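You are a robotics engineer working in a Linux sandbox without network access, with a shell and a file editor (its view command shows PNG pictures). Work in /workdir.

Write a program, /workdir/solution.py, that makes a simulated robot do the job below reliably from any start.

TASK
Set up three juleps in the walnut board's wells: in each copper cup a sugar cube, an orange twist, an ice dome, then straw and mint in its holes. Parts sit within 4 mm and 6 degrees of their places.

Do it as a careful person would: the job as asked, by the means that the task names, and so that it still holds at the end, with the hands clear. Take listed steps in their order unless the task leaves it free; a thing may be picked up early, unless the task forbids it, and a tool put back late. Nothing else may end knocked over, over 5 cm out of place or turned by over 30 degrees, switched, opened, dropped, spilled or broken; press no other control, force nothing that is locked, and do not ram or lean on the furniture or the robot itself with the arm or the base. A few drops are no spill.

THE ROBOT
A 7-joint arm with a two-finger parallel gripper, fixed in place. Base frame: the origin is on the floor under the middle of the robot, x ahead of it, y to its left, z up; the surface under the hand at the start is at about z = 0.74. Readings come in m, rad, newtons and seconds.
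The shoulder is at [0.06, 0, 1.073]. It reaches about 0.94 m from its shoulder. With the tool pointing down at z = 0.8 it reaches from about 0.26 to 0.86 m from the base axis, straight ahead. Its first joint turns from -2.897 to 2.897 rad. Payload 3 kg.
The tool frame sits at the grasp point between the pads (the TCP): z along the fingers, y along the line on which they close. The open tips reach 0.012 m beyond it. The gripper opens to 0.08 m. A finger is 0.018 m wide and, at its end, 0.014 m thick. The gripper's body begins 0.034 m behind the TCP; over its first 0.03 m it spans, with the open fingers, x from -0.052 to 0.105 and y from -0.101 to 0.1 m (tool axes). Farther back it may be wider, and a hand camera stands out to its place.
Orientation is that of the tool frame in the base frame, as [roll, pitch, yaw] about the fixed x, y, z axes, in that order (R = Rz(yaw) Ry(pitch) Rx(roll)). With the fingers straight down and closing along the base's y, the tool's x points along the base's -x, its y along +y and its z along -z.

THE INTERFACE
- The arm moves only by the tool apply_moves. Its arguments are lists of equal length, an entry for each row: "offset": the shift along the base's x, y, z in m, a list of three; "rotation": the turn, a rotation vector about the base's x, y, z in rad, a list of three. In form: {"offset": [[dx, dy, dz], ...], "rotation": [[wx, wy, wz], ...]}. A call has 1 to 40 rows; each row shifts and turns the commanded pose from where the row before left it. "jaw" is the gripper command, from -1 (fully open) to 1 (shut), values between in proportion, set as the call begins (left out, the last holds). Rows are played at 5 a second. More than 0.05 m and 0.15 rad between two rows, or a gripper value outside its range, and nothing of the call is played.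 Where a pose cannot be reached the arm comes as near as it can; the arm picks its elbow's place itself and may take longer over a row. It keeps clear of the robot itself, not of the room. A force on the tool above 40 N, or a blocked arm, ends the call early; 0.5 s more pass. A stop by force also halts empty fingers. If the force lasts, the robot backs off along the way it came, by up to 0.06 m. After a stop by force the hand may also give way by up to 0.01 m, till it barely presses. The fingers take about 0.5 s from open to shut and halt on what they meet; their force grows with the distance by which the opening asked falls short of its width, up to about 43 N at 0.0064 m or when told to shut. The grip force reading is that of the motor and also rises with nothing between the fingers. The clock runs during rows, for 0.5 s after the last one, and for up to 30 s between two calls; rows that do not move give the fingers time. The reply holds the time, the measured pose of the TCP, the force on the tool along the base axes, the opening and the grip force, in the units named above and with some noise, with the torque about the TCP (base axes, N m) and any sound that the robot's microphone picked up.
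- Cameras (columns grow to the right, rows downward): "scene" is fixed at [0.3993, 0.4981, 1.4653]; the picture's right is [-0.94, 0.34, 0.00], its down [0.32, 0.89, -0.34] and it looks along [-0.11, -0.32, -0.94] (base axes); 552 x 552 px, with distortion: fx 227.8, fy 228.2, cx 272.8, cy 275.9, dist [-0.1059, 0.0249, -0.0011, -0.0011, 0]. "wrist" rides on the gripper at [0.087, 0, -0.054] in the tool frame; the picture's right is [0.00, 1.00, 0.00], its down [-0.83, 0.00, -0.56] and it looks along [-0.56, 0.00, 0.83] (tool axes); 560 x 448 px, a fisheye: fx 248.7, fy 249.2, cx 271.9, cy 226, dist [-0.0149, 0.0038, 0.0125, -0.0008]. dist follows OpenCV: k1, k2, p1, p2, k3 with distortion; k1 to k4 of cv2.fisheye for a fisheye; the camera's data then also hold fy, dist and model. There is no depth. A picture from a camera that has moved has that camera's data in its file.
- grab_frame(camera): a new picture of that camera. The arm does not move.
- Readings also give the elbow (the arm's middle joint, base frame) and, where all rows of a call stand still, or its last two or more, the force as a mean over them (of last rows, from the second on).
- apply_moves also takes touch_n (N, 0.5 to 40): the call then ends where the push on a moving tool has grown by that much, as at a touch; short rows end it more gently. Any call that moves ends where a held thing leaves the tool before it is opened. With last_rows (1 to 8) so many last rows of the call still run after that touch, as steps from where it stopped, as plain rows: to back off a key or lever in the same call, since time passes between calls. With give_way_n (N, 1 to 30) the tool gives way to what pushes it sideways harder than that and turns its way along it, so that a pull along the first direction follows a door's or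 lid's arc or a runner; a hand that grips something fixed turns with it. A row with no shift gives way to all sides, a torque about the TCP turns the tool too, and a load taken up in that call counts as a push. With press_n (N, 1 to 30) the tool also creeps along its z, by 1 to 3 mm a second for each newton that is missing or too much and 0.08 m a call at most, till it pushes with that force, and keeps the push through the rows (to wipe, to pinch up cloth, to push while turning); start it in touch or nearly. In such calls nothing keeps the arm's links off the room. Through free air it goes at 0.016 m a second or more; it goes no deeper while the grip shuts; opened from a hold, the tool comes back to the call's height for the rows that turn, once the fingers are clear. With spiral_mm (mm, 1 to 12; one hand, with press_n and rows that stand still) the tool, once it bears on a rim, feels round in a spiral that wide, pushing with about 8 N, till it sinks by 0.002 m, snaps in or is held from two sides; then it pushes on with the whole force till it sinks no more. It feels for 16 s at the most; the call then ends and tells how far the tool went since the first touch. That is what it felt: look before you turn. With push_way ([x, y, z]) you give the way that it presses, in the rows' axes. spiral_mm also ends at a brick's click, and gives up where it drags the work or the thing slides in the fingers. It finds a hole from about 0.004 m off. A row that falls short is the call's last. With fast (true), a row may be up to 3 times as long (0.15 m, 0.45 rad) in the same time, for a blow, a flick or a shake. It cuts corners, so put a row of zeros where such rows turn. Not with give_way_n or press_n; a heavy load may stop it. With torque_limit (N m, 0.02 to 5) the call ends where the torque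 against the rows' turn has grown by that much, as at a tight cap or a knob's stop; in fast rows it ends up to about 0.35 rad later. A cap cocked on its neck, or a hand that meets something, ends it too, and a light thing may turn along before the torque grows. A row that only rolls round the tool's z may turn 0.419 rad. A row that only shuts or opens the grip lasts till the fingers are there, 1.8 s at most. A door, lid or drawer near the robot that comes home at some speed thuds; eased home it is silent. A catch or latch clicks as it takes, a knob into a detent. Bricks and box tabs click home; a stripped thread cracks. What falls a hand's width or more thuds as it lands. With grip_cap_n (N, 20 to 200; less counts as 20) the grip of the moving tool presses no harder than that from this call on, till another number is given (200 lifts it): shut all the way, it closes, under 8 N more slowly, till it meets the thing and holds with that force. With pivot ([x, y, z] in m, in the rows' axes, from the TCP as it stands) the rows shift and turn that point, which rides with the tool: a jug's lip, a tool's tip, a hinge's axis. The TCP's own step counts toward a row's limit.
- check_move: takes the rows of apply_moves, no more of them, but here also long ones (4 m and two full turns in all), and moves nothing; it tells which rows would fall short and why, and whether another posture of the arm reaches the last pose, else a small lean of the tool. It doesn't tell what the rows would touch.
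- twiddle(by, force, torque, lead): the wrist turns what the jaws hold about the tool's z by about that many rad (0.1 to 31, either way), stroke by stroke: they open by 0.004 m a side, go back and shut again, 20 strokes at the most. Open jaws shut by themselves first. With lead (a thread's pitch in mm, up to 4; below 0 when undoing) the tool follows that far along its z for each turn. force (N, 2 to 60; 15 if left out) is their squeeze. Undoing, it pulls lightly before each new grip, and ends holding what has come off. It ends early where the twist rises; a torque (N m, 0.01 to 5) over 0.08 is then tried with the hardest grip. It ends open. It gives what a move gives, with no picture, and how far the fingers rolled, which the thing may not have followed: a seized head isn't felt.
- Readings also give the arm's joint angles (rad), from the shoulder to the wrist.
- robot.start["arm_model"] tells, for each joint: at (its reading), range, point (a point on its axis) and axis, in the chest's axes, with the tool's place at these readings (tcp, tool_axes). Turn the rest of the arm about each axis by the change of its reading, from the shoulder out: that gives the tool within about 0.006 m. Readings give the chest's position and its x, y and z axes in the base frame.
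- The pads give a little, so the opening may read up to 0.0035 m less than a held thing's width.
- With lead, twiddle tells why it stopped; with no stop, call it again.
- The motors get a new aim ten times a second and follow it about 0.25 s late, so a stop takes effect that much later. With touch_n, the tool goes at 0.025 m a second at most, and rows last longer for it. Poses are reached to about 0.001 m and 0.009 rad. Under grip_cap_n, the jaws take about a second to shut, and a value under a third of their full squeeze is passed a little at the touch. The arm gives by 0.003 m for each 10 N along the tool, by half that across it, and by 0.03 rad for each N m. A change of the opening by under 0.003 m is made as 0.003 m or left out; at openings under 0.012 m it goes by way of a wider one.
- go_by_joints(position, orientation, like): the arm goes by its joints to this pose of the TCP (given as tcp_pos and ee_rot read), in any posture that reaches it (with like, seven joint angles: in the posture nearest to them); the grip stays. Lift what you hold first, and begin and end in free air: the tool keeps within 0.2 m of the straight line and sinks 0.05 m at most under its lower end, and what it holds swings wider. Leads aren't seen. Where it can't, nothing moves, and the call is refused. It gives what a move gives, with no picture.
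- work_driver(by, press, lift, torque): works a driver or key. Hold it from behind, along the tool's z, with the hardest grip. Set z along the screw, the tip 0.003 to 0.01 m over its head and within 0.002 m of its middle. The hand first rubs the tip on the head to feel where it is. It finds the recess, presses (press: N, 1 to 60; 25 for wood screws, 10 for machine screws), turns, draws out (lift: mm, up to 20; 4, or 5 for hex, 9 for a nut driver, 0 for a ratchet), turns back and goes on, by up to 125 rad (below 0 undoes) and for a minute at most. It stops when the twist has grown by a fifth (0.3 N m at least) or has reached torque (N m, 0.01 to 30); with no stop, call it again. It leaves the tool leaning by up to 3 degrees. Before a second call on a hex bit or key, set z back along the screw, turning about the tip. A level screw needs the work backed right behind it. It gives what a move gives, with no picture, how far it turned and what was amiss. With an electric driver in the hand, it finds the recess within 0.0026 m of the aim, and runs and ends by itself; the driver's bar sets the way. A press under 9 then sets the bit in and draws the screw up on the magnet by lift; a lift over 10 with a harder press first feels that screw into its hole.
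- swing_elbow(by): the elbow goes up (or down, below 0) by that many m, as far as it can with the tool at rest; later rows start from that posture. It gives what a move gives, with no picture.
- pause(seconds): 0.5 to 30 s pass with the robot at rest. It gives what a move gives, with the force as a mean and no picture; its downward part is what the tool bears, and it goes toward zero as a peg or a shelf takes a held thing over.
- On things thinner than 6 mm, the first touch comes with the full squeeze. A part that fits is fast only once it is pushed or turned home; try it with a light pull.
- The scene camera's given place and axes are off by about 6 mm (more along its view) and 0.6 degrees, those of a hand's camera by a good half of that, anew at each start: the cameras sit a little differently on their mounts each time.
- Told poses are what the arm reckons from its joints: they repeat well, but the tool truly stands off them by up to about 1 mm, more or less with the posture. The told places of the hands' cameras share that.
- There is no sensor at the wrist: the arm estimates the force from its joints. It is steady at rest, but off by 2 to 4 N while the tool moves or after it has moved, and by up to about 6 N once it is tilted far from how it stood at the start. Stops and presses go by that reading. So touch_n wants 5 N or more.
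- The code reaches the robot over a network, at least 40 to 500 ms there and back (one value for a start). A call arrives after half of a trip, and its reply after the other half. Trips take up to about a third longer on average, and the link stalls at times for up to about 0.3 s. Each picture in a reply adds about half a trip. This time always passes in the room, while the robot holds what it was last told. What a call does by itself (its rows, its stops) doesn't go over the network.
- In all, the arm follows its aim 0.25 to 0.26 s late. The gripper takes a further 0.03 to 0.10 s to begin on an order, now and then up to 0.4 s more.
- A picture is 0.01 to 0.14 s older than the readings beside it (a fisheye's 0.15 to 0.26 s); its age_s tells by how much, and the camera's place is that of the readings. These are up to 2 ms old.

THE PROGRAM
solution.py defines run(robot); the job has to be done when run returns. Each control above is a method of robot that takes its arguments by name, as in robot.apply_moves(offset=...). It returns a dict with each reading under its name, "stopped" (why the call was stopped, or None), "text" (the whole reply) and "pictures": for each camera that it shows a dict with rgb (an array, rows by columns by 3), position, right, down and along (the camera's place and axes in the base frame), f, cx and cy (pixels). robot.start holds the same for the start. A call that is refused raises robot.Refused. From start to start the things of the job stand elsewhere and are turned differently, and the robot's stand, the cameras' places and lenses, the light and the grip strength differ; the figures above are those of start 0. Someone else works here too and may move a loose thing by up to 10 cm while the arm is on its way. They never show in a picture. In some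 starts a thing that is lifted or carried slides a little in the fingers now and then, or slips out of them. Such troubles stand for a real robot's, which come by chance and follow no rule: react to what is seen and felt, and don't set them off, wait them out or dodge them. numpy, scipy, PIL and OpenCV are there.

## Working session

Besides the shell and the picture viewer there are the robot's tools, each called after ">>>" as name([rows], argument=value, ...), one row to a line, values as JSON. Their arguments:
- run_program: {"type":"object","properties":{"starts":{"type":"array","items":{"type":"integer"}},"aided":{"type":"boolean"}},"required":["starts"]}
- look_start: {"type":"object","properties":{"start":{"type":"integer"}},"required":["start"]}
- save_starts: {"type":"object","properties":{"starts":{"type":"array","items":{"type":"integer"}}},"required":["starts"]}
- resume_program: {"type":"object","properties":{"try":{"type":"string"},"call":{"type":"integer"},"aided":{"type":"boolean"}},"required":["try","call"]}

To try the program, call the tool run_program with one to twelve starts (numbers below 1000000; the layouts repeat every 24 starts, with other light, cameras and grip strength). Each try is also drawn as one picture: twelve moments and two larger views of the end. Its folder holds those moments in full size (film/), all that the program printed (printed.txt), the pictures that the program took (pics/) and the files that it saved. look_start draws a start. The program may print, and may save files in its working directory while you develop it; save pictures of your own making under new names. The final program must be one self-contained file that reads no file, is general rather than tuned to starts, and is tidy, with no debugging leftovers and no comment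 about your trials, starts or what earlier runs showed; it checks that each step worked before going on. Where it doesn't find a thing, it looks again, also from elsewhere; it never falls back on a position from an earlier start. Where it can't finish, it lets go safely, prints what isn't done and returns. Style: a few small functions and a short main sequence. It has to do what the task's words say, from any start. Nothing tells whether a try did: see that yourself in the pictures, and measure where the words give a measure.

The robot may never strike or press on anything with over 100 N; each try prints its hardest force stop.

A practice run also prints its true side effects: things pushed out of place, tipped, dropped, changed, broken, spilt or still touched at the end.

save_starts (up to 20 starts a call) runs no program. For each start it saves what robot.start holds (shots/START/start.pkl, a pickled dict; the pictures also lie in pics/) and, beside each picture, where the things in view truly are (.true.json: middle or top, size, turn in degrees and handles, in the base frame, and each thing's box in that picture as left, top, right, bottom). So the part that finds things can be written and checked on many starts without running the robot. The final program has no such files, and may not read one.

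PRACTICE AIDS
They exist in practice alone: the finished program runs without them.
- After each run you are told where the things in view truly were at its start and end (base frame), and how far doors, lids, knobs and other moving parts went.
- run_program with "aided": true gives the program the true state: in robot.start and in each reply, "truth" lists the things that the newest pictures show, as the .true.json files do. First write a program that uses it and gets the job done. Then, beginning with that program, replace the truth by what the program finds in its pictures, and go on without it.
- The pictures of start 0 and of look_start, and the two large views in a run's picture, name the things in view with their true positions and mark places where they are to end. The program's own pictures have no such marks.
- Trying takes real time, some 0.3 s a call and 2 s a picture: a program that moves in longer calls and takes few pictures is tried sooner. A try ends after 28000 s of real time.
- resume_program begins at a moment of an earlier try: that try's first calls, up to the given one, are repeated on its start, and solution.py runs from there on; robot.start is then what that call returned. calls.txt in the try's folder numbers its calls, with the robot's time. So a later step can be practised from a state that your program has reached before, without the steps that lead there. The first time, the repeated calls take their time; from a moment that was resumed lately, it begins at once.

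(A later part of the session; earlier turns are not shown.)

```bash
cd /workdir && wc -l src/*.py && cat mk.sh && cat src/h_plan.py
```

```text
   187 src/a_geom.py
   161 src/b_arm.py
   148 src/c_pic.py
   101 src/d_cal.py
   223 src/e_find.py
    72 src/e_tumb.py
    79 src/f_peek.py
   223 src/f_stick.py
   155 src/g_room.py
   181 src/h_plan.py
   112 src/h_push.py
   230 src/i_hand.py
   155 src/j_count.py
   631 src/k_job.py
  2658 total
#!/bin/bash
# usage: mk.sh extra.py  -> solution.py = src/* + extra
cat src/*.py "$@" > solution.py


# ------------------------------------------------------------------ choosing a grip

def tips(pose):
    """The corners of the fingertips, seen along the line on which they close."""
    return pose([[-PAD[0], 0, FINGERTIP], [PAD[0], 0, FINGERTIP]])


def grasp_on(kind, tilt, yaw):
    """The tool's pose in a part's frame. Leaves, and things taken aslant, are held nearer to the fingertips."""
    if kind in (CUBE, TWIST):
        return Pose((kind.grip - PAD[2] + (0.004 if kind is CUBE else 0.008) * abs(tilt)) * UP, facing(yaw, tilt)).backed(PAD[2])
    return Pose(kind.grip * UP, facing(yaw, tilt)).backed(0.004 * (kind is MINT or abs(tilt) > 0.5))


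def girth(part, tool):
    """How wide a part is between the pads of a tool at this pose. A stalk's crown is a little flattened."""
    return part.kind.width * (1 - 0.2 * (part.kind is MINT) * (part.way @ tool.R[:, 1]) ** 2)


def crown_grasps(stalk):
    """Tool poses that take a lying stalk by its leaves from any side, with the fingers beside its stem,
    each with a cost for how near to the pads' edges it holds them."""
    crown, options = stalk.pose(CROWN * UP), []
    for yaw, tilt, roll in product(ALL_ROUND, np.outer([1, -1], [0.04, 0.12, 0.2, 0.32, 0.5, 0.75]).flat, (0.0, 0.2, -0.2)):
        R = facing(yaw, tilt) @ turn([roll, 0.0, 0.0])
        if stalk.way @ R[:, 2] < -0.8:
            continue
        stem = np.outer(np.linspace(-0.06, -0.01, 26), stalk.way @ R)
        stem = stem[np.abs(stem[:, 1]) > 0.012]
        for aside, depth in product((0.0, 0.005, -0.005, 0.0085, -0.0085), (0.001, 0.0065, 0.01)):
            pose = Pose(crown - R @ [aside, 0.0, depth], R)
            beside = np.maximum(np.abs(stem[:, 0] + aside) - PAD[0], stem[:, 2] + depth - FINGERTIP)
            if (beside[np.abs(stem[:, 1]) < 0.036] > STEM_RADIUS + 0.0007).all():
                options.append((pose, 0.5 * abs(roll) + 80 * abs(aside) + 100 * depth + 3 * (abs(aside) + depth > 0.0135)))
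    return options


def side_grasps(part):
    """Tool poses that take a fallen cup or dome across its axis."""
    return [(part.pose @ grasp_on(part.kind, tilt, yaw), 0.0)
            for tilt, yaw in product(np.outer([1, -1], [1.0, 1.3, 1.6, 1.9, 2.2]).flat, part.kind.sides)]


def parting(kind):
    """The opening that lets go of a part."""
    return kind.opening if kind in (CUP, DOME, MINT) else kind.width + 0.005


def release_pose(kind, seat, grasp):
    """The tool's pose for letting go of a part over its seat, the fingertips just clear of the cup or the straw."""
    pose = seat @ grasp
    if kind is STRAW:
        return pose.shifted(UP * max(seat.p[2] + STRAW.grip - 0.003 - pose.p[2], 0.0))
    if kind is CUP or (kind is MINT and abs(pose.R[:, 0] @ seat.R[:, 0]) > 0.99):
        return pose
    top = seat.p[2] + (STICK + 0.003 if kind is MINT else CUP_HEIGHT - kind.seat[2] + 0.0015)
    return pose.shifted(UP * (top - tips(pose)[:, 2].min()))


def clear_of_counter(pose, opening):
    """The tool's pose, raised if the hand would touch the counter at this opening."""
    return pose.shifted(UP * max(COUNTER + 0.002 - pose(hand_skin(opening))[:, 2].min(), 0.0))


def sight_line(grasp):
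    """Points between the camera and the foot of a held stick, in the tool frame."""
    return np.linspace(LENS, grasp.inverse()(0.03 * UP), 40)[:-4]


class Planner:
    """Weighs tool poses by the room round the hand and by the arm's reach."""
    LIMIT = 11.0

    def __init__(self, joints, relief):
        self.joints, self.relief, self.shunned = joints, relief, []

    def cost(self, pose, hand):
        lean = np.arccos(np.clip(-pose.R[2, 2], -1, 1))
        if lean > 1.55:
            return np.inf
        failed = sum(np.linalg.norm(pose.p - other.p) < 0.012 and np.abs(pose.R - other.R).max() < 0.4
                     for other in self.shunned)
        return max(self.relief.fine(pose(hand)), self.relief.fine(pose.backed(0.04)(hand))) + 0.3 * lean ** 2 + 3 * failed

    def strain(self, pose, rise):
        """The cost of reaching a pose, and the same pose this much higher, with the arm."""
        postures = []
        for near in (pose, pose.backed(0.03), pose.shifted(rise * UP)):
            postures.append(self.joints.solve(near))
            if postures[-1] is None:
                return np.inf
        forearm = self.joints.forearm(postures[0])
        return self.relief.fine(forearm) + 0.3 * self.relief.fine(forearm - 0.03 * UP) + self.joints.unease(postures[0])

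    def costs(self, poses, hand, rise=0.025):
        """The cost of each pose; those out of reach, and those much worse than the best, count as impossible."""
        costs, best = np.array([self.cost(pose, hand) for pose in poses]), np.inf
        for k in np.argsort(costs):
            costs[k] += self.strain(poses[k], rise) if costs[k] < min(self.LIMIT, best + 4) else np.inf
            best = min(best, costs[k])
        return np.where(costs < self.LIMIT, costs, np.inf)

    def best(self, options, opening):
        """The least cost among poses that each bring a cost of their own, and the pose that has it."""
        hand, best = hand_skin(opening), (np.inf, None)
        for pose, cost in sorted(options, key=lambda option: option[1]):
            for weigh in (lambda: self.cost(pose, hand), lambda: self.strain(pose, 0.02)):
                cost += weigh() if cost < min(best[0], self.LIMIT) else np.inf
            if cost < min(best[0], self.LIMIT):
                best = (cost, pose)
        return best

    def grasp(self, part, seat, at_pick, at_seat):
        """The cost of the best way to take a part to its seat, the grasp, and the seat's turn that goes with it,
        given what else stands about at either end."""
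        kind, best = part.kind, (np.inf, None, 0.0)
        yaws, rise = np.array(kind.sides), 0.07 if kind in (DOME, STRAW, MINT) else 0.025
        spin = np.abs(wrap(yaws[:, None] - yaws))
        alike = part.fallen | (np.abs(wrap(spin, 2 * np.pi / kind.turns)) < 1e-6)
        turning = np.where(alike, 0.0 if kind.turns == ROUND else 0.3 * (spin > 0.1), np.inf)
        picking, seating = self.among(at_pick), self.among(at_seat)
        for rank, tilt in enumerate(kind.tilts):
            grasps = [grasp_on(kind, tilt, yaw) for yaw in yaws]
            slant = 0.15 * rank + 1.5 * (kind in (CUBE, TWIST) and rank > 0)
            if slant < best[0]:
                pick = picking.costs([part.pose @ grasp for grasp in grasps], hand_skin(kind.opening)) + slant
                if pick.min() < best[0]:
                    hand = np.vstack([hand_skin(parting(kind))] + [sight_line(grasps[0])] * (kind is MINT))
                    total = pick[:, None] + turning + seating.costs([release_pose(kind, seat, g) for g in grasps], hand, rise)
                    i, j = np.unravel_index(total.argmin(), total.shape)
                    best = min(best, (total[i, j], grasps[i], yaws[j] - yaws[i]), key=lambda option: option[0])
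        return best

    def stirring(self, seat, tilt):
        """The least cost of stirring round a seat with a stalk that is held at this tilt, and the tool's axes for it."""
        grasps = [grasp_on(MINT, tilt, yaw) for yaw in ALL_ROUND]
        roaming = np.vstack([hand_skin(MINT.width) + way @ grasps[0].R for way in 0.016 * circle(4)])
        costs = self.costs([seat @ grasp for grasp in grasps], roaming, 0.11)
        return costs.min(), seat.R @ grasps[costs.argmin()].R

    def poker(self, stalk, seat):
        """The cost of the best way to take a stalk and stir round a seat with it, the grasp, and the tool's axes there."""
        best = (np.inf, None, None)
        for tilt in (0.75, 0.62, 0.9, 1.1):
            grasps = [grasp_on(MINT, tilt, yaw) for yaw in ALL_ROUND]
            pick = self.costs([stalk.pose @ grasp for grasp in grasps], hand_skin(MINT.opening)) + tilt
            if pick.min() < best[0]:
                work, axes = self.stirring(seat, tilt)
                best = min(best, (pick.min() + work, grasps[pick.argmin()], axes), key=lambda option: option[0])
        return best

    def raking(self, stalk):
        """The cost and the way of a thin tip that takes a lying stalk to where its leaves are easy to grip.
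        The tip pushes it backward by its head, or rolls it round its foot by its neck."""
        start = Pose(at_height(stalk.foot, 0.0), turn(bearing(stalk.way) * UP))
        lying, bends = start.inverse() @ stalk.pose, np.array([0.35, 0.7, 1.1])
        body, head, neck = lying(skin(MINT, 0.003)), lying(STICK * UP) - 0.01 * UP, lying(0.085 * UP) - 0.006 * UP
        grips = [(start.inverse() @ pose, cost) for pose, cost in crown_grasps(stalk) if cost < 0.8][::7]
        fouled, best = self.relief.fouls(start(body)), (np.inf, [])
        for touch, gap, moves in ((head, [0.0045, 0, 0], product((0.04, 0.08), (0, *bends[:2], *-bends[:2]))),
                                  (neck, [0, -0.008, 0], product([0], bends)), (neck, [0, 0.008, 0], product([0], -bends))):
            work = self.stirring(Pose(start(touch + gap), np.eye(3)), 0.75)[0]
            for back, angle in moves:
                frames = [start @ Pose(-share * back * heading(share * angle / 2), turn(share * angle * UP))
                          for share in np.linspace(0, 1, 7)]
                way = [start(touch + gap)] + [frame(touch) for frame in frames]
                cost = (0.5 * (work + self.relief.fine(np.array(way))) + 10 * back * abs(angle)
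                        + 10 * (max(self.relief.fouls(frame(body)) for frame in frames) - fouled)
                        + 5 * np.mean(~self.relief.counter[self.relief.cells(frames[-1](body))]))
                if cost < best[0]:
                    grip = self.best([(frames[-1] @ pose, own) for pose, own in grips], MINT.opening)[0]
                    best = min(best, (cost + min(grip, self.LIMIT), way), key=lambda option: option[0])
        return best

    def among(self, parts):
        """A planner for which these parts stand about."""
        planner = copy(self)
        planner.relief = copy(self.relief).stand(parts)
        return planner
```

```bash
cd /workdir && cat src/i_hand.py src/a_geom.py
```

```text
# ------------------------------------------------------------------ moving, looking and gripping

class Trouble(Exception):
    """Something that keeps a step from going as planned."""


class Missing(Trouble):
    """A trouble that another go at the step wouldn't mend."""


class Hand(Arm):
    """The arm with its camera and its load. It keeps clear of what its relief holds."""

    def __init__(self, robot):
        super().__init__(robot)
        self.mount, self.white, self.relief = np.zeros(6), None, None
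        self.load = self.held = self.span = None
        self.sights, self.dice = [], np.random.default_rng(0)

    def shape(self):
        """Points on the hand and its load, in the tool frame."""
        load = [self.held(skin(self.load.kind, 0.004))] if self.load else []
        return np.vstack([hand_skin(self.width)] + load)

    def headroom(self, pose, shape):
        return self.relief.headroom(pose(shape)) if self.relief else 0.0

    def holds(self, kind):
        """A straw is held too lightly for the grip force to tell; the camera checks on that."""
        return abs(self.width - self.span) < 0.004 and (self.squeeze > 3 or kind is STRAW)

    def check_load(self):
        if self.load and not self.holds(self.load.kind):
            raise Trouble(f"the {self.load.kind.name} slipped from the fingers")

    def go(self, *poses, **options):
        arrived = self.move(*poses, **options)
        self.check_load()
        if not arrived:
            raise Trouble("the arm was stopped on its way")

    def within_reach(self, pose):
        """The pose, drawn towards the middle of the arm's range as far as it has to be."""
        way = heading(self.joints.azimuth(pose.p)) * np.sign(0.55 - apart(pose.p, self.joints.shoulder))
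        nearer = (pose.shifted(pull * way) for pull in np.arange(0, 0.3, 0.015))
        return next((near for near in nearer if self.joints.solve(near) is not None), pose)

    def clearance(self, shape, *poses):
        """The level at which the tool passes over everything from pose to pose, and how far that lifts it at most."""
        path = [poses[0]] + [step for start, end in zip(poses, poses[1:]) for step in self.steps(start, end, 0.015)]
        rises = np.maximum([self.headroom(pose, shape) for pose in path], 0.0)
        return max(rises + [pose.p[2] for pose in path]), rises.max()

    def go_round(self, goal):
        """Goes half the way to a pose, so that the load passes beside tall things rather than over them."""
        shape, way = thinned(self.shape(), 0.012), self.steps(self.aim, goal, 0.015)
        half = way[len(way) // 2]
        direct = self.clearance(shape, self.aim, goal)[0]
        if direct > max(self.aim.p[2], goal.p[2]) + 0.015:
            vias = [half.shifted(far * aside) for far in (0.07, 0.14, 0.21) for aside in circle(8)]
            options = [(self.clearance(shape, self.aim, via, goal)[0] + 0.1 * apart(via.p, half.p), via) for via in vias]
            for cost, via in sorted(options, key=lambda option: option[0]):
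                if cost < direct and self.joints.solve(via) is not None:
                    return self.pass_over(via.shifted(UP * max(self.headroom(via, self.shape()), 0.0)))

    def pass_over(self, goal):
        """Goes to a pose, over whatever stands in the way; tells whether the joints could follow."""
        (level, rise), way = self.clearance(self.shape(), self.aim, goal), []
        if rise > 0.001:
            way = [self.within_reach(Pose(at_height(end.p, level), end.R)) for end in (self.aim, self.aim, goal, goal)]
        arrived = self.move(*way, goal, goal, goal, goal)
        self.check_load()
        if self.stopped:
            raise Trouble("the arm met something on its way")
        return arrived

    def aloft(self, pose):
        """A pose like this one, high over the counter and at an easy reach."""
        return self.within_reach(Pose(at_height(self.joints.shoulder, 1.09) + 0.47 * heading(self.joints.azimuth(pose.p)),
                                      pose.R))

    def unwind(self, goal):
        """Rises, straightening a wrist that has flipped over, and takes a fresh posture high over the goal."""
        self.pass_over(self.aloft(self.aim))
        for _ in range(8):
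            if self.pose.p[2] > 0.99:
                return self.by_joints(self.aloft(goal))
            self.move(Pose(self.pose.p + 0.05 * UP, self.joints.forward(np.r_[self.q[:5], max(self.q[5], -0.2), self.q[6]])[1]))

    def travel(self, goal):
        """Goes to a pose, and unwinds the arm where it has wound itself up on the way."""
        if self.load and self.load.kind is CUP:
            self.go_round(goal)
        if not self.pass_over(goal) or self.joints.wound_up(self.q):
            self.unwind(goal)
            if not self.pass_over(goal):
                raise Trouble("the arm couldn't get to a place")

    def frame(self):
        self.rest()
        self.check_load()
        data = self.robot.grab_frame(camera="wrist")["pictures"]["wrist"]
        self.sights.append((self.pose.R, told_axes(data)))
        return data, self.pose, self.width

    def snap(self):
        """A picture, with the tool's pose as the camera's data tell it, which is finer than the arm's reading.
        It also keeps track of a straw, which slides easily between the fingers."""
        data, pose, width = self.frame()
        tool = Pose(pose.p, told_axes(data).T @ tool_from_camera(self.sights)[0])
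        picture = Picture(data, tool, width, self.mount, self.white)
        if self.load and self.load.kind is STRAW:
            self.held = self.held.backed(-slide_of(picture, tool @ self.held))
        return picture

    def level(self, axes):
        """Rocks the wrist until it comes to rest along these axes, more exactly than it can be told to."""
        goal = Pose(self.aim.p, tool_from_camera(self.sights)[1] @ axes)
        for slack in np.linspace(0.0008, 0.002, 50):
            if (np.linalg.norm(self.pose.R[:, 2] - goal.R[:, 2]) < slack + 0.0004
                    and np.linalg.norm(self.snap().tool.R[:, 2] - axes[:, 2]) < slack):
                return
            self.go(Pose(goal.p, turn(self.dice.uniform(-0.04, 0.04, 3)) @ goal.R), goal)

    def settle(self, goal, slack=0.0004):
        """Nudges the load until its foot stands over the goal's, making up for the play in the joints."""
        for allowed in np.linspace(slack, 2 * slack, 16):
            miss = goal.p - (self.pose @ self.held).p
            if np.hypot(*miss[:2]) < allowed:
                return
            self.go(self.aim.shifted(np.clip(0.8 * miss, -0.002, 0.002) * [1, 1, 0]))

    def viewpoint(self, lens, yaw, tilt):
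        """The pose that takes the camera to a place, or as near as the arm and the things on the counter let it."""
        azimuth, shape = self.joints.azimuth(lens), self.shape()
        yaw = azimuth + np.clip(0.8 + wrap(yaw - azimuth - 0.8), -1.85, 3.45)
        way = heading(azimuth) * np.sign(0.55 - apart(lens, self.joints.shoulder))
        for pull, lean in product(np.arange(0, 0.3, 0.02), (0.0, 0.15, 0.3)):
            R = turn(lean * np.cross(UP, way)) @ facing(yaw, tilt)
            pose = Pose(lens + pull * way - R @ LENS, R)
            pose = pose.shifted(UP * max(self.headroom(pose, shape), 0.0))
            if self.joints.solve(pose) is not None:
                return pose
        return self.aim

    def look(self, lens, yaw, tilt=0.0):
        self.travel(self.viewpoint(lens, yaw, tilt))
        return self.snap()

    def look_round(self, spot, yaw, height=0.16, spread=0.3):
        """Three pictures of a spot from above, facing along yaw unless another way gets nearer."""
        best = (np.inf, [])
        for aside in (0.0, 0.5 * np.pi, -0.5 * np.pi, np.pi):
            lenses = spot + height * (UP + spread * np.array([[-1.1, 1, 0], [-1.1, -1, 0], [0.4, 0, 0]])
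                                      @ turn((yaw + aside) * UP).T)
            poses = [self.viewpoint(lens, yaw + aside, -0.15) for lens in lenses]
            miss = sum(2 * apart(pose(LENS), lens) + 0.5 * (pose(LENS) - lens)[2] for pose, lens in zip(poses, lenses))
            best = min(best, (miss + 0.01 * abs(aside), poses), key=lambda option: option[0])
            if best[0] < 0.03:
                break
        pictures = []
        for pose in best[1]:
            self.travel(pose)
            pictures.append(self.snap())
        return pictures

    def firmness(self):
        """The grip force, as the mean of a few readings."""
        readings = []
        for _ in range(4):
            self.play(self.aim)
            readings.append(self.squeeze)
        return np.mean(readings)

    def pinch_lightly(self, kind):
        """The jaws stop only roughly where asked, and would crush a straw if asked for less than its width.
        So they close to about that width until they happen to bite, and the bite lasts through a small lift."""
        here = self.aim
        for spare in np.r_[np.linspace(0.0004, 0.0001, 30), np.linspace(0.0001, 0.0, 15)]:
            self.open(kind.pinch + spare, rows=5)
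            if self.squeeze > 0.9 and self.firmness() > 1.3:
                self.go(here.shifted(0.004 * UP))
                if self.firmness() > 1.1:
                    self.go(here)
                    return True
                self.go(here)
            elif self.width < kind.width - 0.0008:
                return False
            self.open(self.dice.uniform(0.013, kind.opening))
        return False

    def pinch_leaves(self):
        """Leaves give way under a firm grip, so the jaws close a little farther each time until they hold them.
        Jaws that catch the stem bite hard, and must let go at once."""
        for width in min(self.span + 0.0025, MINT.width) - np.arange(0.0023, 0.0095, 0.0009):
            self.open(width, rows=4)
            if self.width < width - 0.0015:
                break
            if self.squeeze > 5 and self.firmness() > 7:
                return True
            self.open(width + 0.005)
        return False

    def grip(self, part, grasp):
        """Closes on a part and works out how it sits between the pads."""
        self.span = girth(part, self.pose)
        if part.kind is STRAW:
            caught = self.pinch_lightly(STRAW)
        elif part.kind is MINT:
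            caught = self.pinch_leaves()
        else:
            self.open(part.kind.pinch + self.span - part.kind.width)
            self.play(self.aim)
            caught = self.holds(part.kind)
        if not caught:
            raise Trouble(f"the fingers missed the {part.kind.name}")
        off = self.snap().tool.inverse() @ part.pose @ grasp
        self.load, self.span = part, self.width
        self.held = Pose(off.p * [1, 0, 1], turn(turn_vector(off.R) * [0, 1, 0])) @ grasp.inverse()

    def release(self):
        """Lets go, and draws the fingers back. A stalk is first loosened, so that it can't fall sideways."""
        part, self.load = self.load, None
        part.pose = self.pose @ self.held
        if part.kind is MINT:
            self.open(self.width + 0.003, rows=4)
        self.open(parting(part.kind))
        self.go(self.aim, self.aim.backed(0.04), stride=0.015)
"""Sets up three juleps in the walnut board's wells, as the recipe card shows them.

The hand camera surveys the counter and finds the parts. Each part is then looked at closely, gripped in
a way that keeps the hand clear at both ends, put in its place and checked there.
"""
from collections import namedtuple
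from contextlib import suppress
from copy import copy
from itertools import chain, islice, product

import cv2
import numpy as np
from scipy import ndimage
from scipy.optimize import least_squares, minimize
from scipy.spatial.transform import Rotation

UP = np.array([0.0, 0.0, 1.0])
TOOL_DOWN = np.diag([-1.0, 1.0, -1.0])
LENS = np.array([0.087, 0.0, -0.054])      # the hand camera's nominal place in the tool frame
PAD = (0.009, 0.0092, 0.0094)              # a finger pad's half width, thickness and reach beyond the TCP
FINGERTIP = 0.012

COUNTER = 0.74
FLOOR = 0.004                              # the thickness of a cup's floor, of the dish and of the ice pan
BOARD_SIZE = (0.135, 0.0475, 0.022)        # half length, half width, height
WELL_PITCH, WELL_RADIUS, WELL_DEPTH = 0.088, 0.0264, 0.010
CUP_HEIGHT, CUP_MOUTH, CUP_FOOT, CUP_INSIDE = 0.095, 0.0282, 0.0251, 0.022
HOLE_HEIGHT, HOLE_DEPTH, HOLE_OFFSET, HOLE_RADIUS = 0.078, 0.056, 0.0125, 0.0041
HOLE_PLAY = 0.0027                         # of a stalk, from the middle of a dome's hole to each of its four walls
CUBE_SIDE, TWIST_TOP = 0.015, 0.0115
STICK, CROWN = 0.1245, 0.110               # the length of a straw or stalk; where a stalk's leaves sit
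STRAW_RADIUS, STEM_RADIUS = 0.0035, 0.0022
BLOCK_DEPTH = 0.03                         # of the holes in which straws and stalks are stored
POKE_HEIGHT = 0.0028                       # of a stalk's tip over a cup's floor while it nudges

# outline: (height, radius) pairs. seat: where its foot belongs, in the frame of what carries it.
# grip: the height at which it is held. tilts: of the tool against its axis, the best first.
# sides: the yaws at which it can be gripped. turns: in how many positions round its axis it looks the same.
# width: between the pads. pinch: the opening asked to hold it. opening: to reach round it.
Kind = namedtuple("Kind", "name outline seat grip tilts sides turns width pinch opening")
ROUND = 24
ALL_ROUND = tuple(np.arange(ROUND) * 2 * np.pi / ROUND)
BOARD = Kind("walnut board", None, None, None, None, None, 2, None, None, None)
CUP = Kind("copper cup", ((0, 0.026), (CUP_HEIGHT, 0.030)), (0, 0, BOARD_SIZE[2] - WELL_DEPTH),
           0.084, (0, 0.2, -0.2, 0.4, 0.6, 0.8, 1.0), ALL_ROUND, ROUND, 0.0585, 0.054, 0.072)
CUBE = Kind("sugar cube", ((0, 0.0105), (CUBE_SIDE, 0.0105)), (0, -0.009, FLOOR),
            0.0178, (0, 0.2, -0.2, 0.3, -0.3), ALL_ROUND[::6], 4, 0.0144, 0.011, 0.024)
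TWIST = Kind("orange twist", ((0, 0.012), (0.014, 0.012)), (0, 0.0095, FLOOR),
             0.0153, (0, 0.2, -0.2, 0.3, -0.3), ALL_ROUND[::12], 1, 0.0144, 0.011, 0.023)
DOME = Kind("ice dome", ((0, 0.023), (0.05, 0.026), (0.052, 0.029), (0.066, 0.026), (0.076, 0.016), (0.08, 0.003)),
            (0, 0, 0.045), 0.056, (0, 0.15, -0.15, 0.3, -0.3, 0.55, 0.8, 1.0), ALL_ROUND[1::2], 2, 0.056, 0.051, 0.068)
STRAW = Kind("straw", ((0, STRAW_RADIUS), (STICK, STRAW_RADIUS)), (HOLE_OFFSET, 0, HOLE_HEIGHT - HOLE_DEPTH),
             0.113, (0, 0.2, -0.15, 0.4, 0.6), ALL_ROUND, ROUND, 0.007, 0.0069, 0.018)
MINT = Kind("mint stalk", ((0, STEM_RADIUS), (0.098, STEM_RADIUS), (0.103, 0.012), (CROWN, 0.0155), (0.118, 0.012),
                           (STICK, 0.003)), (-HOLE_OFFSET, 0, HOLE_HEIGHT - HOLE_DEPTH),
            CROWN, (0, 0.3, 0.75, 0.9, 0.62, 1.1, 1.3, 1.45), ALL_ROUND, ROUND, 0.030, 0.026, 0.039)
KINDS = (BOARD, CUP, CUBE, TWIST, DOME, STRAW, MINT)


# ------------------------------------------------------------------ geometry

def unit(v):
    v = np.asarray(v, float)
    return v / (np.linalg.norm(v, axis=-1, keepdims=True) + 1e-12)


def turn(vector):
    return cv2.Rodrigues(np.asarray(vector, float))[0]


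def turn_vector(matrix):
    return Rotation.from_matrix(matrix).as_rotvec()


def wrap(angle, period=2 * np.pi):
    return (angle + period / 2) % period - period / 2


def heading(angle):
    return np.array([np.cos(angle), np.sin(angle), 0.0])


def bearing(v):
    return np.arctan2(v[1], v[0])


def at_height(p, z):
    return np.array([p[0], p[1], z])


def apart(a, b):
    """Distance between two places, seen from above."""
    return np.hypot(a[0] - b[0], a[1] - b[1])


def facing(yaw, tilt=0.0):
    """Tool axes with the fingers down, the camera looking along yaw, and the fingers tilted that way."""
    return turn(yaw * UP) @ turn([0.0, -tilt, 0.0]) @ TOOL_DOWN


def swing(a, b):
    """The shortest rotation vector that turns direction a into direction b."""
    axis = np.cross(a, b)
    return unit(axis) * np.arctan2(np.linalg.norm(axis), np.dot(a, b))


def ramp(x, low, high):
    """Goes from 0 at low to 1 at high."""
    return np.clip((x - low) / (high - low), 0.0, 1.0)


def circle(count):
    """Level directions all round."""
    angles = np.arange(count) * 2 * np.pi / count
    return np.c_[np.cos(angles), np.sin(angles), np.zeros(count)]


def ring_round(way, radius):
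    """Eight offsets round a direction."""
    return radius * circle(8) @ turn(swing(UP, way)).T


def box_skin(low, high, step):
    """Points on the faces of a box."""
    axes = [np.linspace(a, b, int(abs(b - a) / step) + 2) for a, b in zip(low, high)]
    points = np.stack(np.meshgrid(*axes), -1).reshape(-1, 3)
    return points[((points == low) | (points == high)).any(1)]


def thinned(points, cell):
    """One point from each small cube of space."""
    return points[np.unique(np.round(points / cell) @ [1e8, 1e4, 1.0], return_index=True)[1]]


class Pose(namedtuple("Pose", "p R")):
    """A place and three axes. pose @ other chains poses, pose(points) carries points out of its frame."""

    def __matmul__(self, other):
        return Pose(self.p + self.R @ other.p, self.R @ other.R)

    def __call__(self, points):
        return self.p + np.asarray(points) @ self.R.T

    def inverse(self):
        return Pose(-self.p @ self.R, self.R.T)

    def shifted(self, by):
        return Pose(self.p + by, self.R)

    def backed(self, by):
        return self.shifted(-by * self.R[:, 2])

    def spun(self, angle):
        return Pose(self.p, self.R @ turn(angle * UP))


class Part:
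    """A thing of the job. Its frame sits under its middle, z along its axis, x to the right once it is in place."""

    def __init__(self, kind, foot, yaw=0.0, way=UP, quality=1.0):
        self.kind, self.quality = kind, quality
        self.pose = Pose(np.array(foot, float), turn(swing(UP, way)) @ turn(yaw * UP))

    foot = property(lambda self: self.pose.p)
    way = property(lambda self: self.pose.R[:, 2])
    yaw = property(lambda self: bearing(self.pose.R[:, 0]))
    fallen = property(lambda self: self.kind in (CUP, DOME) and self.way[2] < 0.9)
    middle = property(lambda self: self.pose(UP * (self.kind.outline[-1][0] / 2 if self.kind.outline else 0.0)))

    def face(self, yaw):
        """Of the positions that the pictures can't tell apart, takes the one nearest to yaw."""
        self.pose = self.pose.spun(yaw + wrap(self.yaw - yaw, 2 * np.pi / max(self.kind.turns, 2)) - self.yaw)
        return self


def slope_of(kind):
    """How the axis of a cup, dome or stalk rises as it lies on the counter."""
    return {CUP: 0.045, DOME: 0.15, MINT: 0.12}[kind]


def skin(kind, step=0.0015):
    """Points on the surface of a thing, in its own frame."""
    if kind is BOARD:
        return box_skin([-BOARD_SIZE[0], -BOARD_SIZE[1], BOARD_SIZE[2]], BOARD_SIZE, step)
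    corners = np.array([(0.0, 0.0), *kind.outline, (kind.outline[-1][0], 0.0)])
    rings = np.vstack([np.linspace(a, b, int(np.linalg.norm(b - a) / step) + 2) for a, b in zip(corners, corners[1:])])
    return np.vstack([height * UP + radius * circle(int(2 * np.pi * radius / step) + 3) for height, radius in rings])
```

```bash
cd /workdir && sed -n 1,330p src/k_job.py
```

```text
# ------------------------------------------------------------------ taking a part

def look_closely(counter, part, yaw):
    """Measures a loose part from near by; raises Trouble if it isn't where it was."""
    hand, kind = counter.hand, part.kind
    hand.open(max(kind.opening, 0.05))
    pictures = hand.look_round(part.middle + 0.04 * UP * (kind in (CUP, DOME, STRAW)), yaw, 0.2 if kind is MINT else 0.16)
    if kind in (STRAW, MINT) and part.way[2] > 0.9:
        seen = sure([fit_planted(kind, pictures, part.pose(HOLE_DEPTH * UP) - HOLE_DEPTH * UP)], 0.6)
    elif kind in (STRAW, MINT):
        seen = find(kind, pictures, part.middle, 0.02)
    elif part.fallen:
        seen = sure([fit_fallen(kind, pictures, part.middle, bearing(part.way))], 0.7)
    else:
        seen = find(kind, pictures, part.middle, 0.02, floor=COUNTER + FLOOR * round((part.foot[2] - COUNTER) / FLOOR))
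    seen = [other for other in seen if np.linalg.norm(other.middle - part.middle) < 0.006 and other.way @ part.way > 0.99]
    if not seen:
        counter.look_about([kind], part.middle)
        raise Trouble(f"the {kind.name} isn't where it was")
    spin = turn_vector(seen[0].pose.R.T @ part.pose.R)[2]
    part.pose = seen[0].pose.spun(spin - wrap(spin, 2 * np.pi / max(kind.turns, 2)) * (kind.turns != ROUND))


def approach(hand, part, grasp):
    hand.open(part.kind.opening)
    hand.travel((part.pose @ grasp).backed(0.04))
    hand.raise_elbow()


def take(counter, part, grasp):
    """Goes the last way to a part and grips it. Fingers that land on the dish's rim try again, less wide open."""
    hand, kind, goal = counter.hand, part.kind, part.pose @ grasp
    try:
        arrived = hand.feel(goal)
        if not arrived and kind in (CUBE, TWIST) and np.linalg.norm(hand.pose.p - goal.p) < 0.006:
            hand.go(hand.aim.backed(0.0005))
            hand.open(kind.width + 0.004)
            arrived = hand.feel(goal)
        if not arrived:
            if np.linalg.norm(hand.pose.p - goal.p) > (0.007 if kind is MINT else 0.003):
                raise Trouble(f"the fingers met something beside the {kind.name}")
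            hand.go(hand.aim.backed(0.0005))
        hand.grip(part, grasp)
    except Trouble:
        counter.planner.shunned.append(goal)
        hand.open(kind.opening)
        hand.move(goal.backed(0.04), stride=0.015)
        raise
    counter.refresh()


def lift(hand):
    rise = 0.03 if hand.load.kind in (CUP, DOME) else 0.05
    hand.go(hand.aim.shifted(0.008 * UP), hand.aim.shifted(rise * UP), stride=0.015)
    hand.snap()


def fetch(counter, part, grasp):
    """Looks at a loose part and takes it, if it still lies there when the hand arrives."""
    hand = counter.hand
    for _ in range(2):
        look_closely(counter, part, hand.joints.split(part.pose @ grasp)[1])
        approach(hand, part, grasp)
        if still_shows(hand.snap(), part):
            break
    take(counter, part, grasp)
    lift(hand)


def showings(hand, pose):
    """Tool poses, turned like this one, that show the foot of the load against bare marble.
    The first are those to which the way is short and, for a cup, low."""
    low, shape, options = pose.R @ hand.held(0.015 * UP), hand.shape(), []
    sight, rough = low - pose.R @ LENS, thinned(shape, 0.012)
    for spot in hand.relief.open_spots()[:14]:
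        nears = (Pose(spot + sight * height / sight[2] - low, pose.R) for height in (0.05, 0.08, 0.12))
        for near in islice((near for near in nears if hand.headroom(near, shape) <= 0), 1):
            height = near.p[2] + hand.clearance(rough, hand.aim, near, pose)[0] if hand.load.kind is CUP else 0.0
            options.append((apart(spot, pose.p) + 5 * height, near))
    return (near for _, near in sorted(options, key=lambda option: option[0]) if hand.joints.solve(near) is not None)


def measure_load(hand, pose):
    """Finds out how a cup, straw or stalk hangs from the fingers while the tool is turned like this pose."""
    kind = hand.load.kind
    for near in islice(chain([pose] * (kind is MINT), showings(hand, pose)), 4):
        hand.travel(near)
        picture = hand.snap()
        guess = picture.tool @ hand.held
        seen = fit_held_cup(picture, guess) if kind is CUP else fit_held(picture, kind, guess)
        if seen.quality > 0.65:
            hand.held = picture.tool.inverse() @ seen.pose
            return
    raise Trouble(f"the {kind.name} doesn't hang as it should")


def set_down(counter, pose):
    """Lowers the load to a pose on the counter and leaves it there."""
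    hand = counter.hand
    goal = clear_of_counter(pose @ hand.held.inverse(), parting(hand.load.kind))
    hand.travel(goal.shifted(0.04 * UP))
    hand.raise_elbow()
    if not hand.feel(goal) and hand.pose.p[2] > goal.p[2] + 0.008:
        hand.feel(goal)
    hand.release()
    counter.refresh()


def put_back(counter):
    """Takes the load back to where it came from."""
    hand, part = counter.hand, counter.hand.load
    if part.kind in (STRAW, MINT) and part.way[2] > 0.9:
        upright = turn(swing(part.way, UP)) @ part.pose.R
        thread_in(hand, Pose(part.pose(0.02 * UP) - 0.02 * UP, upright), counter.dome_at(part.foot))
        hand.release()
    else:
        set_down(counter, part.pose)


def laying_place(counter, part, grasp):
    """A pose on the bare counter in which a part that is held so can be left lying, and then be taken from beyond its top."""
    planner, kind, best = counter.planner.among(counter.things(part)), part.kind, (np.inf, None)
    for spot, yaw in product(planner.relief.open_spots()[:16], ALL_ROUND[::2]):
        if best[0] > 0.5:
            foot = spot + kind.outline[0][1] * UP - 0.55 * kind.outline[-1][0] * heading(yaw)
            laid = Part(kind, foot, yaw, unit(heading(yaw) + slope_of(kind) * UP)).pose
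            rolled = min((laid.spun(angle) for angle in ALL_ROUND), key=lambda pose: (pose @ grasp).R[2, 2])
            cost = 3 * planner.relief.fine(laid(skin(kind, 0.004)) + 0.006 * UP)
            for pose in (laid @ grasp_on(kind, 0.75, 0.0), clear_of_counter(rolled @ grasp, kind.opening)):
                cost += planner.best([(pose, 0.0)], kind.opening)[0] if cost < best[0] else 0.0
            best = min(best, (cost, rolled), key=lambda option: option[0])
    if best[0] == np.inf:
        raise Missing(f"there is no room to lay the {kind.name} out")
    return best[1]


def set_upright(counter, part):
    """Stands a fallen cup or dome on the bare counter, or first turns it round; tells whether there was a way."""
    spots = [Pose(spot, np.eye(3)) for spot in counter.hand.relief.open_spots()[:10]]
    cost, grasp, spin, spot = min(((*counter.plan(part, spot), spot) for spot in spots),
                                  key=lambda option: option[0] + 2 * apart(option[3].p, part.foot))
    place, (risk, across) = spot.spun(spin), counter.choose(side_grasps(part), part)
    if risk + 3 < cost:
        grasp, place = across, laying_place(counter, part, across)
    if grasp:
        fetch(counter, part, grasp)
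        set_down(counter, place)
        counter.look_about([part.kind], part.middle)
    return bool(grasp)


def lay_out(counter, stalk, grasp):
    """Lays a stalk that is in the way, or hard to get at, on the bare counter."""
    hand, place = counter.hand, laying_place(counter, stalk, grasp)
    fetch(counter, stalk, grasp)
    set_down(counter, place)
    counter.note(MINT, hand.look_round(stalk.middle, hand.joints.split(hand.aim)[1], 0.22), stalk.middle, 0.06)
    counter.refresh()


def make_room(counter, kind, seat, host, cost):
    """Lays out a stalk if that makes it easier to bring a part of this kind; tells whether it did."""
    parts = [part for part in counter.loose if part.kind is kind]
    stalks = [stalk for stalk in counter.loose if stalk.kind is MINT
              and (kind is MINT or any(counter.plan(part, seat, host, stalk)[0] < cost - 1.5 for part in parts
                                       if apart(part.middle, stalk.middle) < 0.2))]
    options = [(*counter.choose(crown_grasps(stalk), stalk), stalk) for stalk in stalks]
    risk, grasp, stalk = min(options, key=lambda option: option[0], default=(np.inf, None, None))
    if risk < cost - 1:
        lay_out(counter, stalk, grasp)
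    return risk < cost - 1


def uncover(counter):
    """Takes away the stalks that lie across the dish, and looks for what they have hidden."""
    for stalk in counter.lying_stalks():
        stem = stalk.pose(np.outer(np.linspace(0, STICK, 60), UP))
        under = stem[counter.hand.relief.dish_rim[counter.hand.relief.cells(stem)] > 0]
        grasp = counter.choose(crown_grasps(stalk), stalk)[1] if len(under) else None
        if grasp:
            lay_out(counter, stalk, grasp)
            counter.look_about((CUBE, TWIST), under.mean(0))


# ------------------------------------------------------------------ putting a part in its place

def over(hand, seat, height):
    """The tool's pose that holds its load this high over where it is let go."""
    return release_pose(hand.load.kind, seat, hand.held.inverse()).shifted(height * UP)


def dips_in(hand):
    """Dips a straw into its hole; tells whether it went in. One that meets the rim slides up between the fingers."""
    held = hand.held
    free = hand.feel(hand.aim.shifted(-0.012 * UP))
    hand.snap()
    return free and held.inverse()(hand.held.p)[2] < 0.0025


def feel_in(hand, seat, depth):
    """Lowers the load into an opening this deep; tells whether it went in, and else lifts it off the rim again."""
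    hand.settle(seat)
    start, straw = hand.aim, hand.load.kind is STRAW
    if not straw or dips_in(hand):
        hand.feel(hand.aim.shifted(UP * (over(hand, seat, 0.0).p[2] - hand.aim.p[2])))
        hand.snap()
        if hand.pose.p[2] - over(hand, seat, 0.0).p[2] < (0.011 if straw else 0.005):
            return True
        sunk = seat.p[2] + depth - (hand.pose @ hand.held).p[2]
        hand.held = hand.held.backed(-np.clip(sunk - 0.001, -0.003, 0.03 if straw else 0.003))
    hand.go(start.shifted(0.008 * UP))
    return False


def edge_in(hand, seat):
    """Lowers a cup aslant until its low edge dips into the well, leads that edge to the wall and lets the rest follow."""
    def lower(height):
        return hand.feel(hand.aim.shifted(UP * (seat.p[2] + height - (hand.pose @ hand.held).p[2])))

    away = -unit(at_height(hand.aim.R[:, 0], 0.0))
    options = [(lead, Pose(seat.p, turn(0.12 * np.cross(UP, lead)) @ seat.R)) for lead in (away, -away)]
    lead, aslant = min(options, key=lambda option: hand.joints.solve(over(hand, option[1], 0.0)) is None)
    hand.go(over(hand, aslant.shifted(-0.002 * lead), WELL_DEPTH + 0.007))
    hand.settle(aslant.shifted(-0.002 * lead))
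    if lower(WELL_DEPTH + 0.001):
        hand.go(hand.aim.shifted(0.003 * lead), stride=0.0015)
        hand.settle(aslant.shifted(0.0013 * lead))
        if lower(0.0045):
            hand.feel(over(hand, seat, 0.003), over(hand, seat, 0.0))
    hand.snap()
    return (hand.pose @ hand.held).p[2] - seat.p[2] < 0.0035


def set_cup(hand, seat):
    """Centres a cup over its well by sight and lowers it in, trying a little to either side if it catches."""
    for aside in (0.0, 0.0008, -0.0008):
        measure_load(hand, over(hand, seat, 0.0))
        hand.travel(over(hand, seat, WELL_DEPTH + 0.018))
        hand.go(over(hand, seat, WELL_DEPTH + 0.008))
        if edge_in(hand, fit_well(hand.snap(), seat).shifted(aside * hand.aim.R[:, 1])):
            return
        hand.go(hand.aim.shifted(0.025 * UP))
    raise Trouble("a cup catches on the edge of its well")


def set_dome(hand, seat):
    depth = CUP_HEIGHT - DOME.seat[2]
    hand.travel(over(hand, seat, depth + 0.01))
    for aside in 0.002 * np.vstack([np.zeros(3), circle(4)]):
        hand.snap()
        hand.go(over(hand, seat.shifted(aside), depth - 0.002))
        if feel_in(hand, seat.shifted(aside), depth):
            return
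    raise Trouble("an ice dome catches on its cup's rim")


def drop_in(hand, seat):
    """Holds a cube or twist just over its cup; a cube so level that it won't tumble as it lands."""
    hand.travel(over(hand, seat, 0.02))
    hand.snap()
    hand.go(over(hand, seat, 0.009))
    if hand.load.kind is CUBE:
        hand.level(over(hand, seat, 0.0).R)
    hand.feel(hand.aim.shifted(over(hand, seat, 0.0).p - hand.pose.p))
    hand.snap()
    if hand.load.kind is TWIST and hand.width < hand.span - 0.0003:
        raise Trouble("a twist has rolled between the fingers")


def thread_in(hand, seat, dome):
    """Feeds a straw or stalk into a hole of a dome, or of the block, having measured how it hangs from the fingers."""
    depth = HOLE_DEPTH if dome else BLOCK_DEPTH
    for aside in 0.0012 * np.vstack([np.zeros((2, 3)), circle(6)]):
        measure_load(hand, over(hand, seat, 0.09))
        height = seat.p[2] + depth + 0.006 - (over(hand, seat, 0.0) @ hand.held).p[2]
        hand.travel(over(hand, seat, height + 0.012))
        picture = hand.snap()
        hole = seat.shifted(aside + (dome_offset(picture, dome) if dome and hand.load.kind is STRAW else 0.0))
        hand.go(over(hand, hole, height))
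        if feel_in(hand, hole, depth):
            return
    raise Trouble(f"the {hand.load.kind.name} doesn't find its hole")


def within_hole(stalk, seat):
    """Makes a stalk as it was seen agree with the play in its hole; gives the hole's floor as it must lie then."""
    rim = seat.inverse()(stalk.pose(HOLE_DEPTH * UP)) * [1, 1, 0]
    foot = rim + np.clip(seat.inverse()(stalk.foot) - rim, -2 * HOLE_PLAY, 2 * HOLE_PLAY) * [1, 1, 0]
    stalk.pose = hung(MINT, stalk.pose, seat(foot), seat(rim + HOLE_DEPTH * UP)).pose
    return Pose(seat(np.clip(0.0, np.maximum(foot, rim) - HOLE_PLAY, np.minimum(foot, rim) + HOLE_PLAY)), seat.R)


def grasps_from_above(stalk, hole):
    """Tool poses that take a planted stalk by its leaves with the fingers clear of the straw, each with a cost."""
    axes = turn(swing(UP, stalk.way)) @ hole.R
    return [(Pose(stalk.pose(CROWN * UP) - aside * axes[:, 0], axes @ turn(lean) @ facing(side + yaw)).backed(0.004),
             abs(yaw) + 100 * aside + 4 * np.linalg.norm(lean))
            for side, yaw, aside, lean in product((0.0, np.pi), (0.0, 0.25, -0.25, 0.5, -0.5), (0.0, 0.003, 0.006),
                                                  np.vstack([np.zeros(3), 0.15 * circle(4), 0.3 * circle(4)]))]


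def stand_up(counter, stalk, well):
    """Leans a planted stalk lightly on a wall of its hole, since it won't stay upright: on the side that brings it
    nearer to its place. The dome slides in its cup, so the stalk's foot first nudges it the other way."""
    hand, seat, place = counter.hand, counter.seat(MINT, well), counter.place(MINT, well)
    off = (counter.placed[well][CUP].foot - counter.place(CUP, well).p) @ place.R
    wall = place.R[:, 0] * (1 if off[0] < -0.0003 else -1)
    middle = at_height(place([off[0], off[1] / 2, 0.0]) - 0.001 * wall, seat.p[2])

    def leaning(out):
        rim = middle + out * wall + HOLE_DEPTH * UP
        return hung(MINT, stalk.pose, rim - HOLE_DEPTH * UP - HOLE_PLAY * wall, rim).pose.shifted(0.003 * UP)

    grasp = counter.choose(grasps_from_above(stalk, seat), stalk)[1]
    if not grasp:
        raise Missing("there is no room to stand a mint stalk up")
    approach(hand, stalk, grasp)
    take(counter, stalk, grasp)
    crown = hand.pose(hand.pose.inverse()(stalk.pose(CROWN * UP)) * [1, 0, 1])
    hand.held = hand.pose.inverse() @ hung(MINT, stalk.pose, stalk.foot, crown).pose
    hand.go(hand.aim.shifted(0.003 * UP), leaning(0.0) @ hand.held.inverse(), stride=0.004)
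    hand.go(leaning(HOLE_PLAY - 0.001) @ hand.held.inverse(), stride=0.002)
    hand.settle(leaning(HOLE_PLAY - 0.001))
    hand.go(hand.aim.shifted(0.0013 * wall), stride=0.0007)
    hand.go(hand.aim.shifted(UP * (seat.p[2] - 0.0002 - (hand.pose @ hand.held).p[2])))
    hand.snap()
    hand.release()
```

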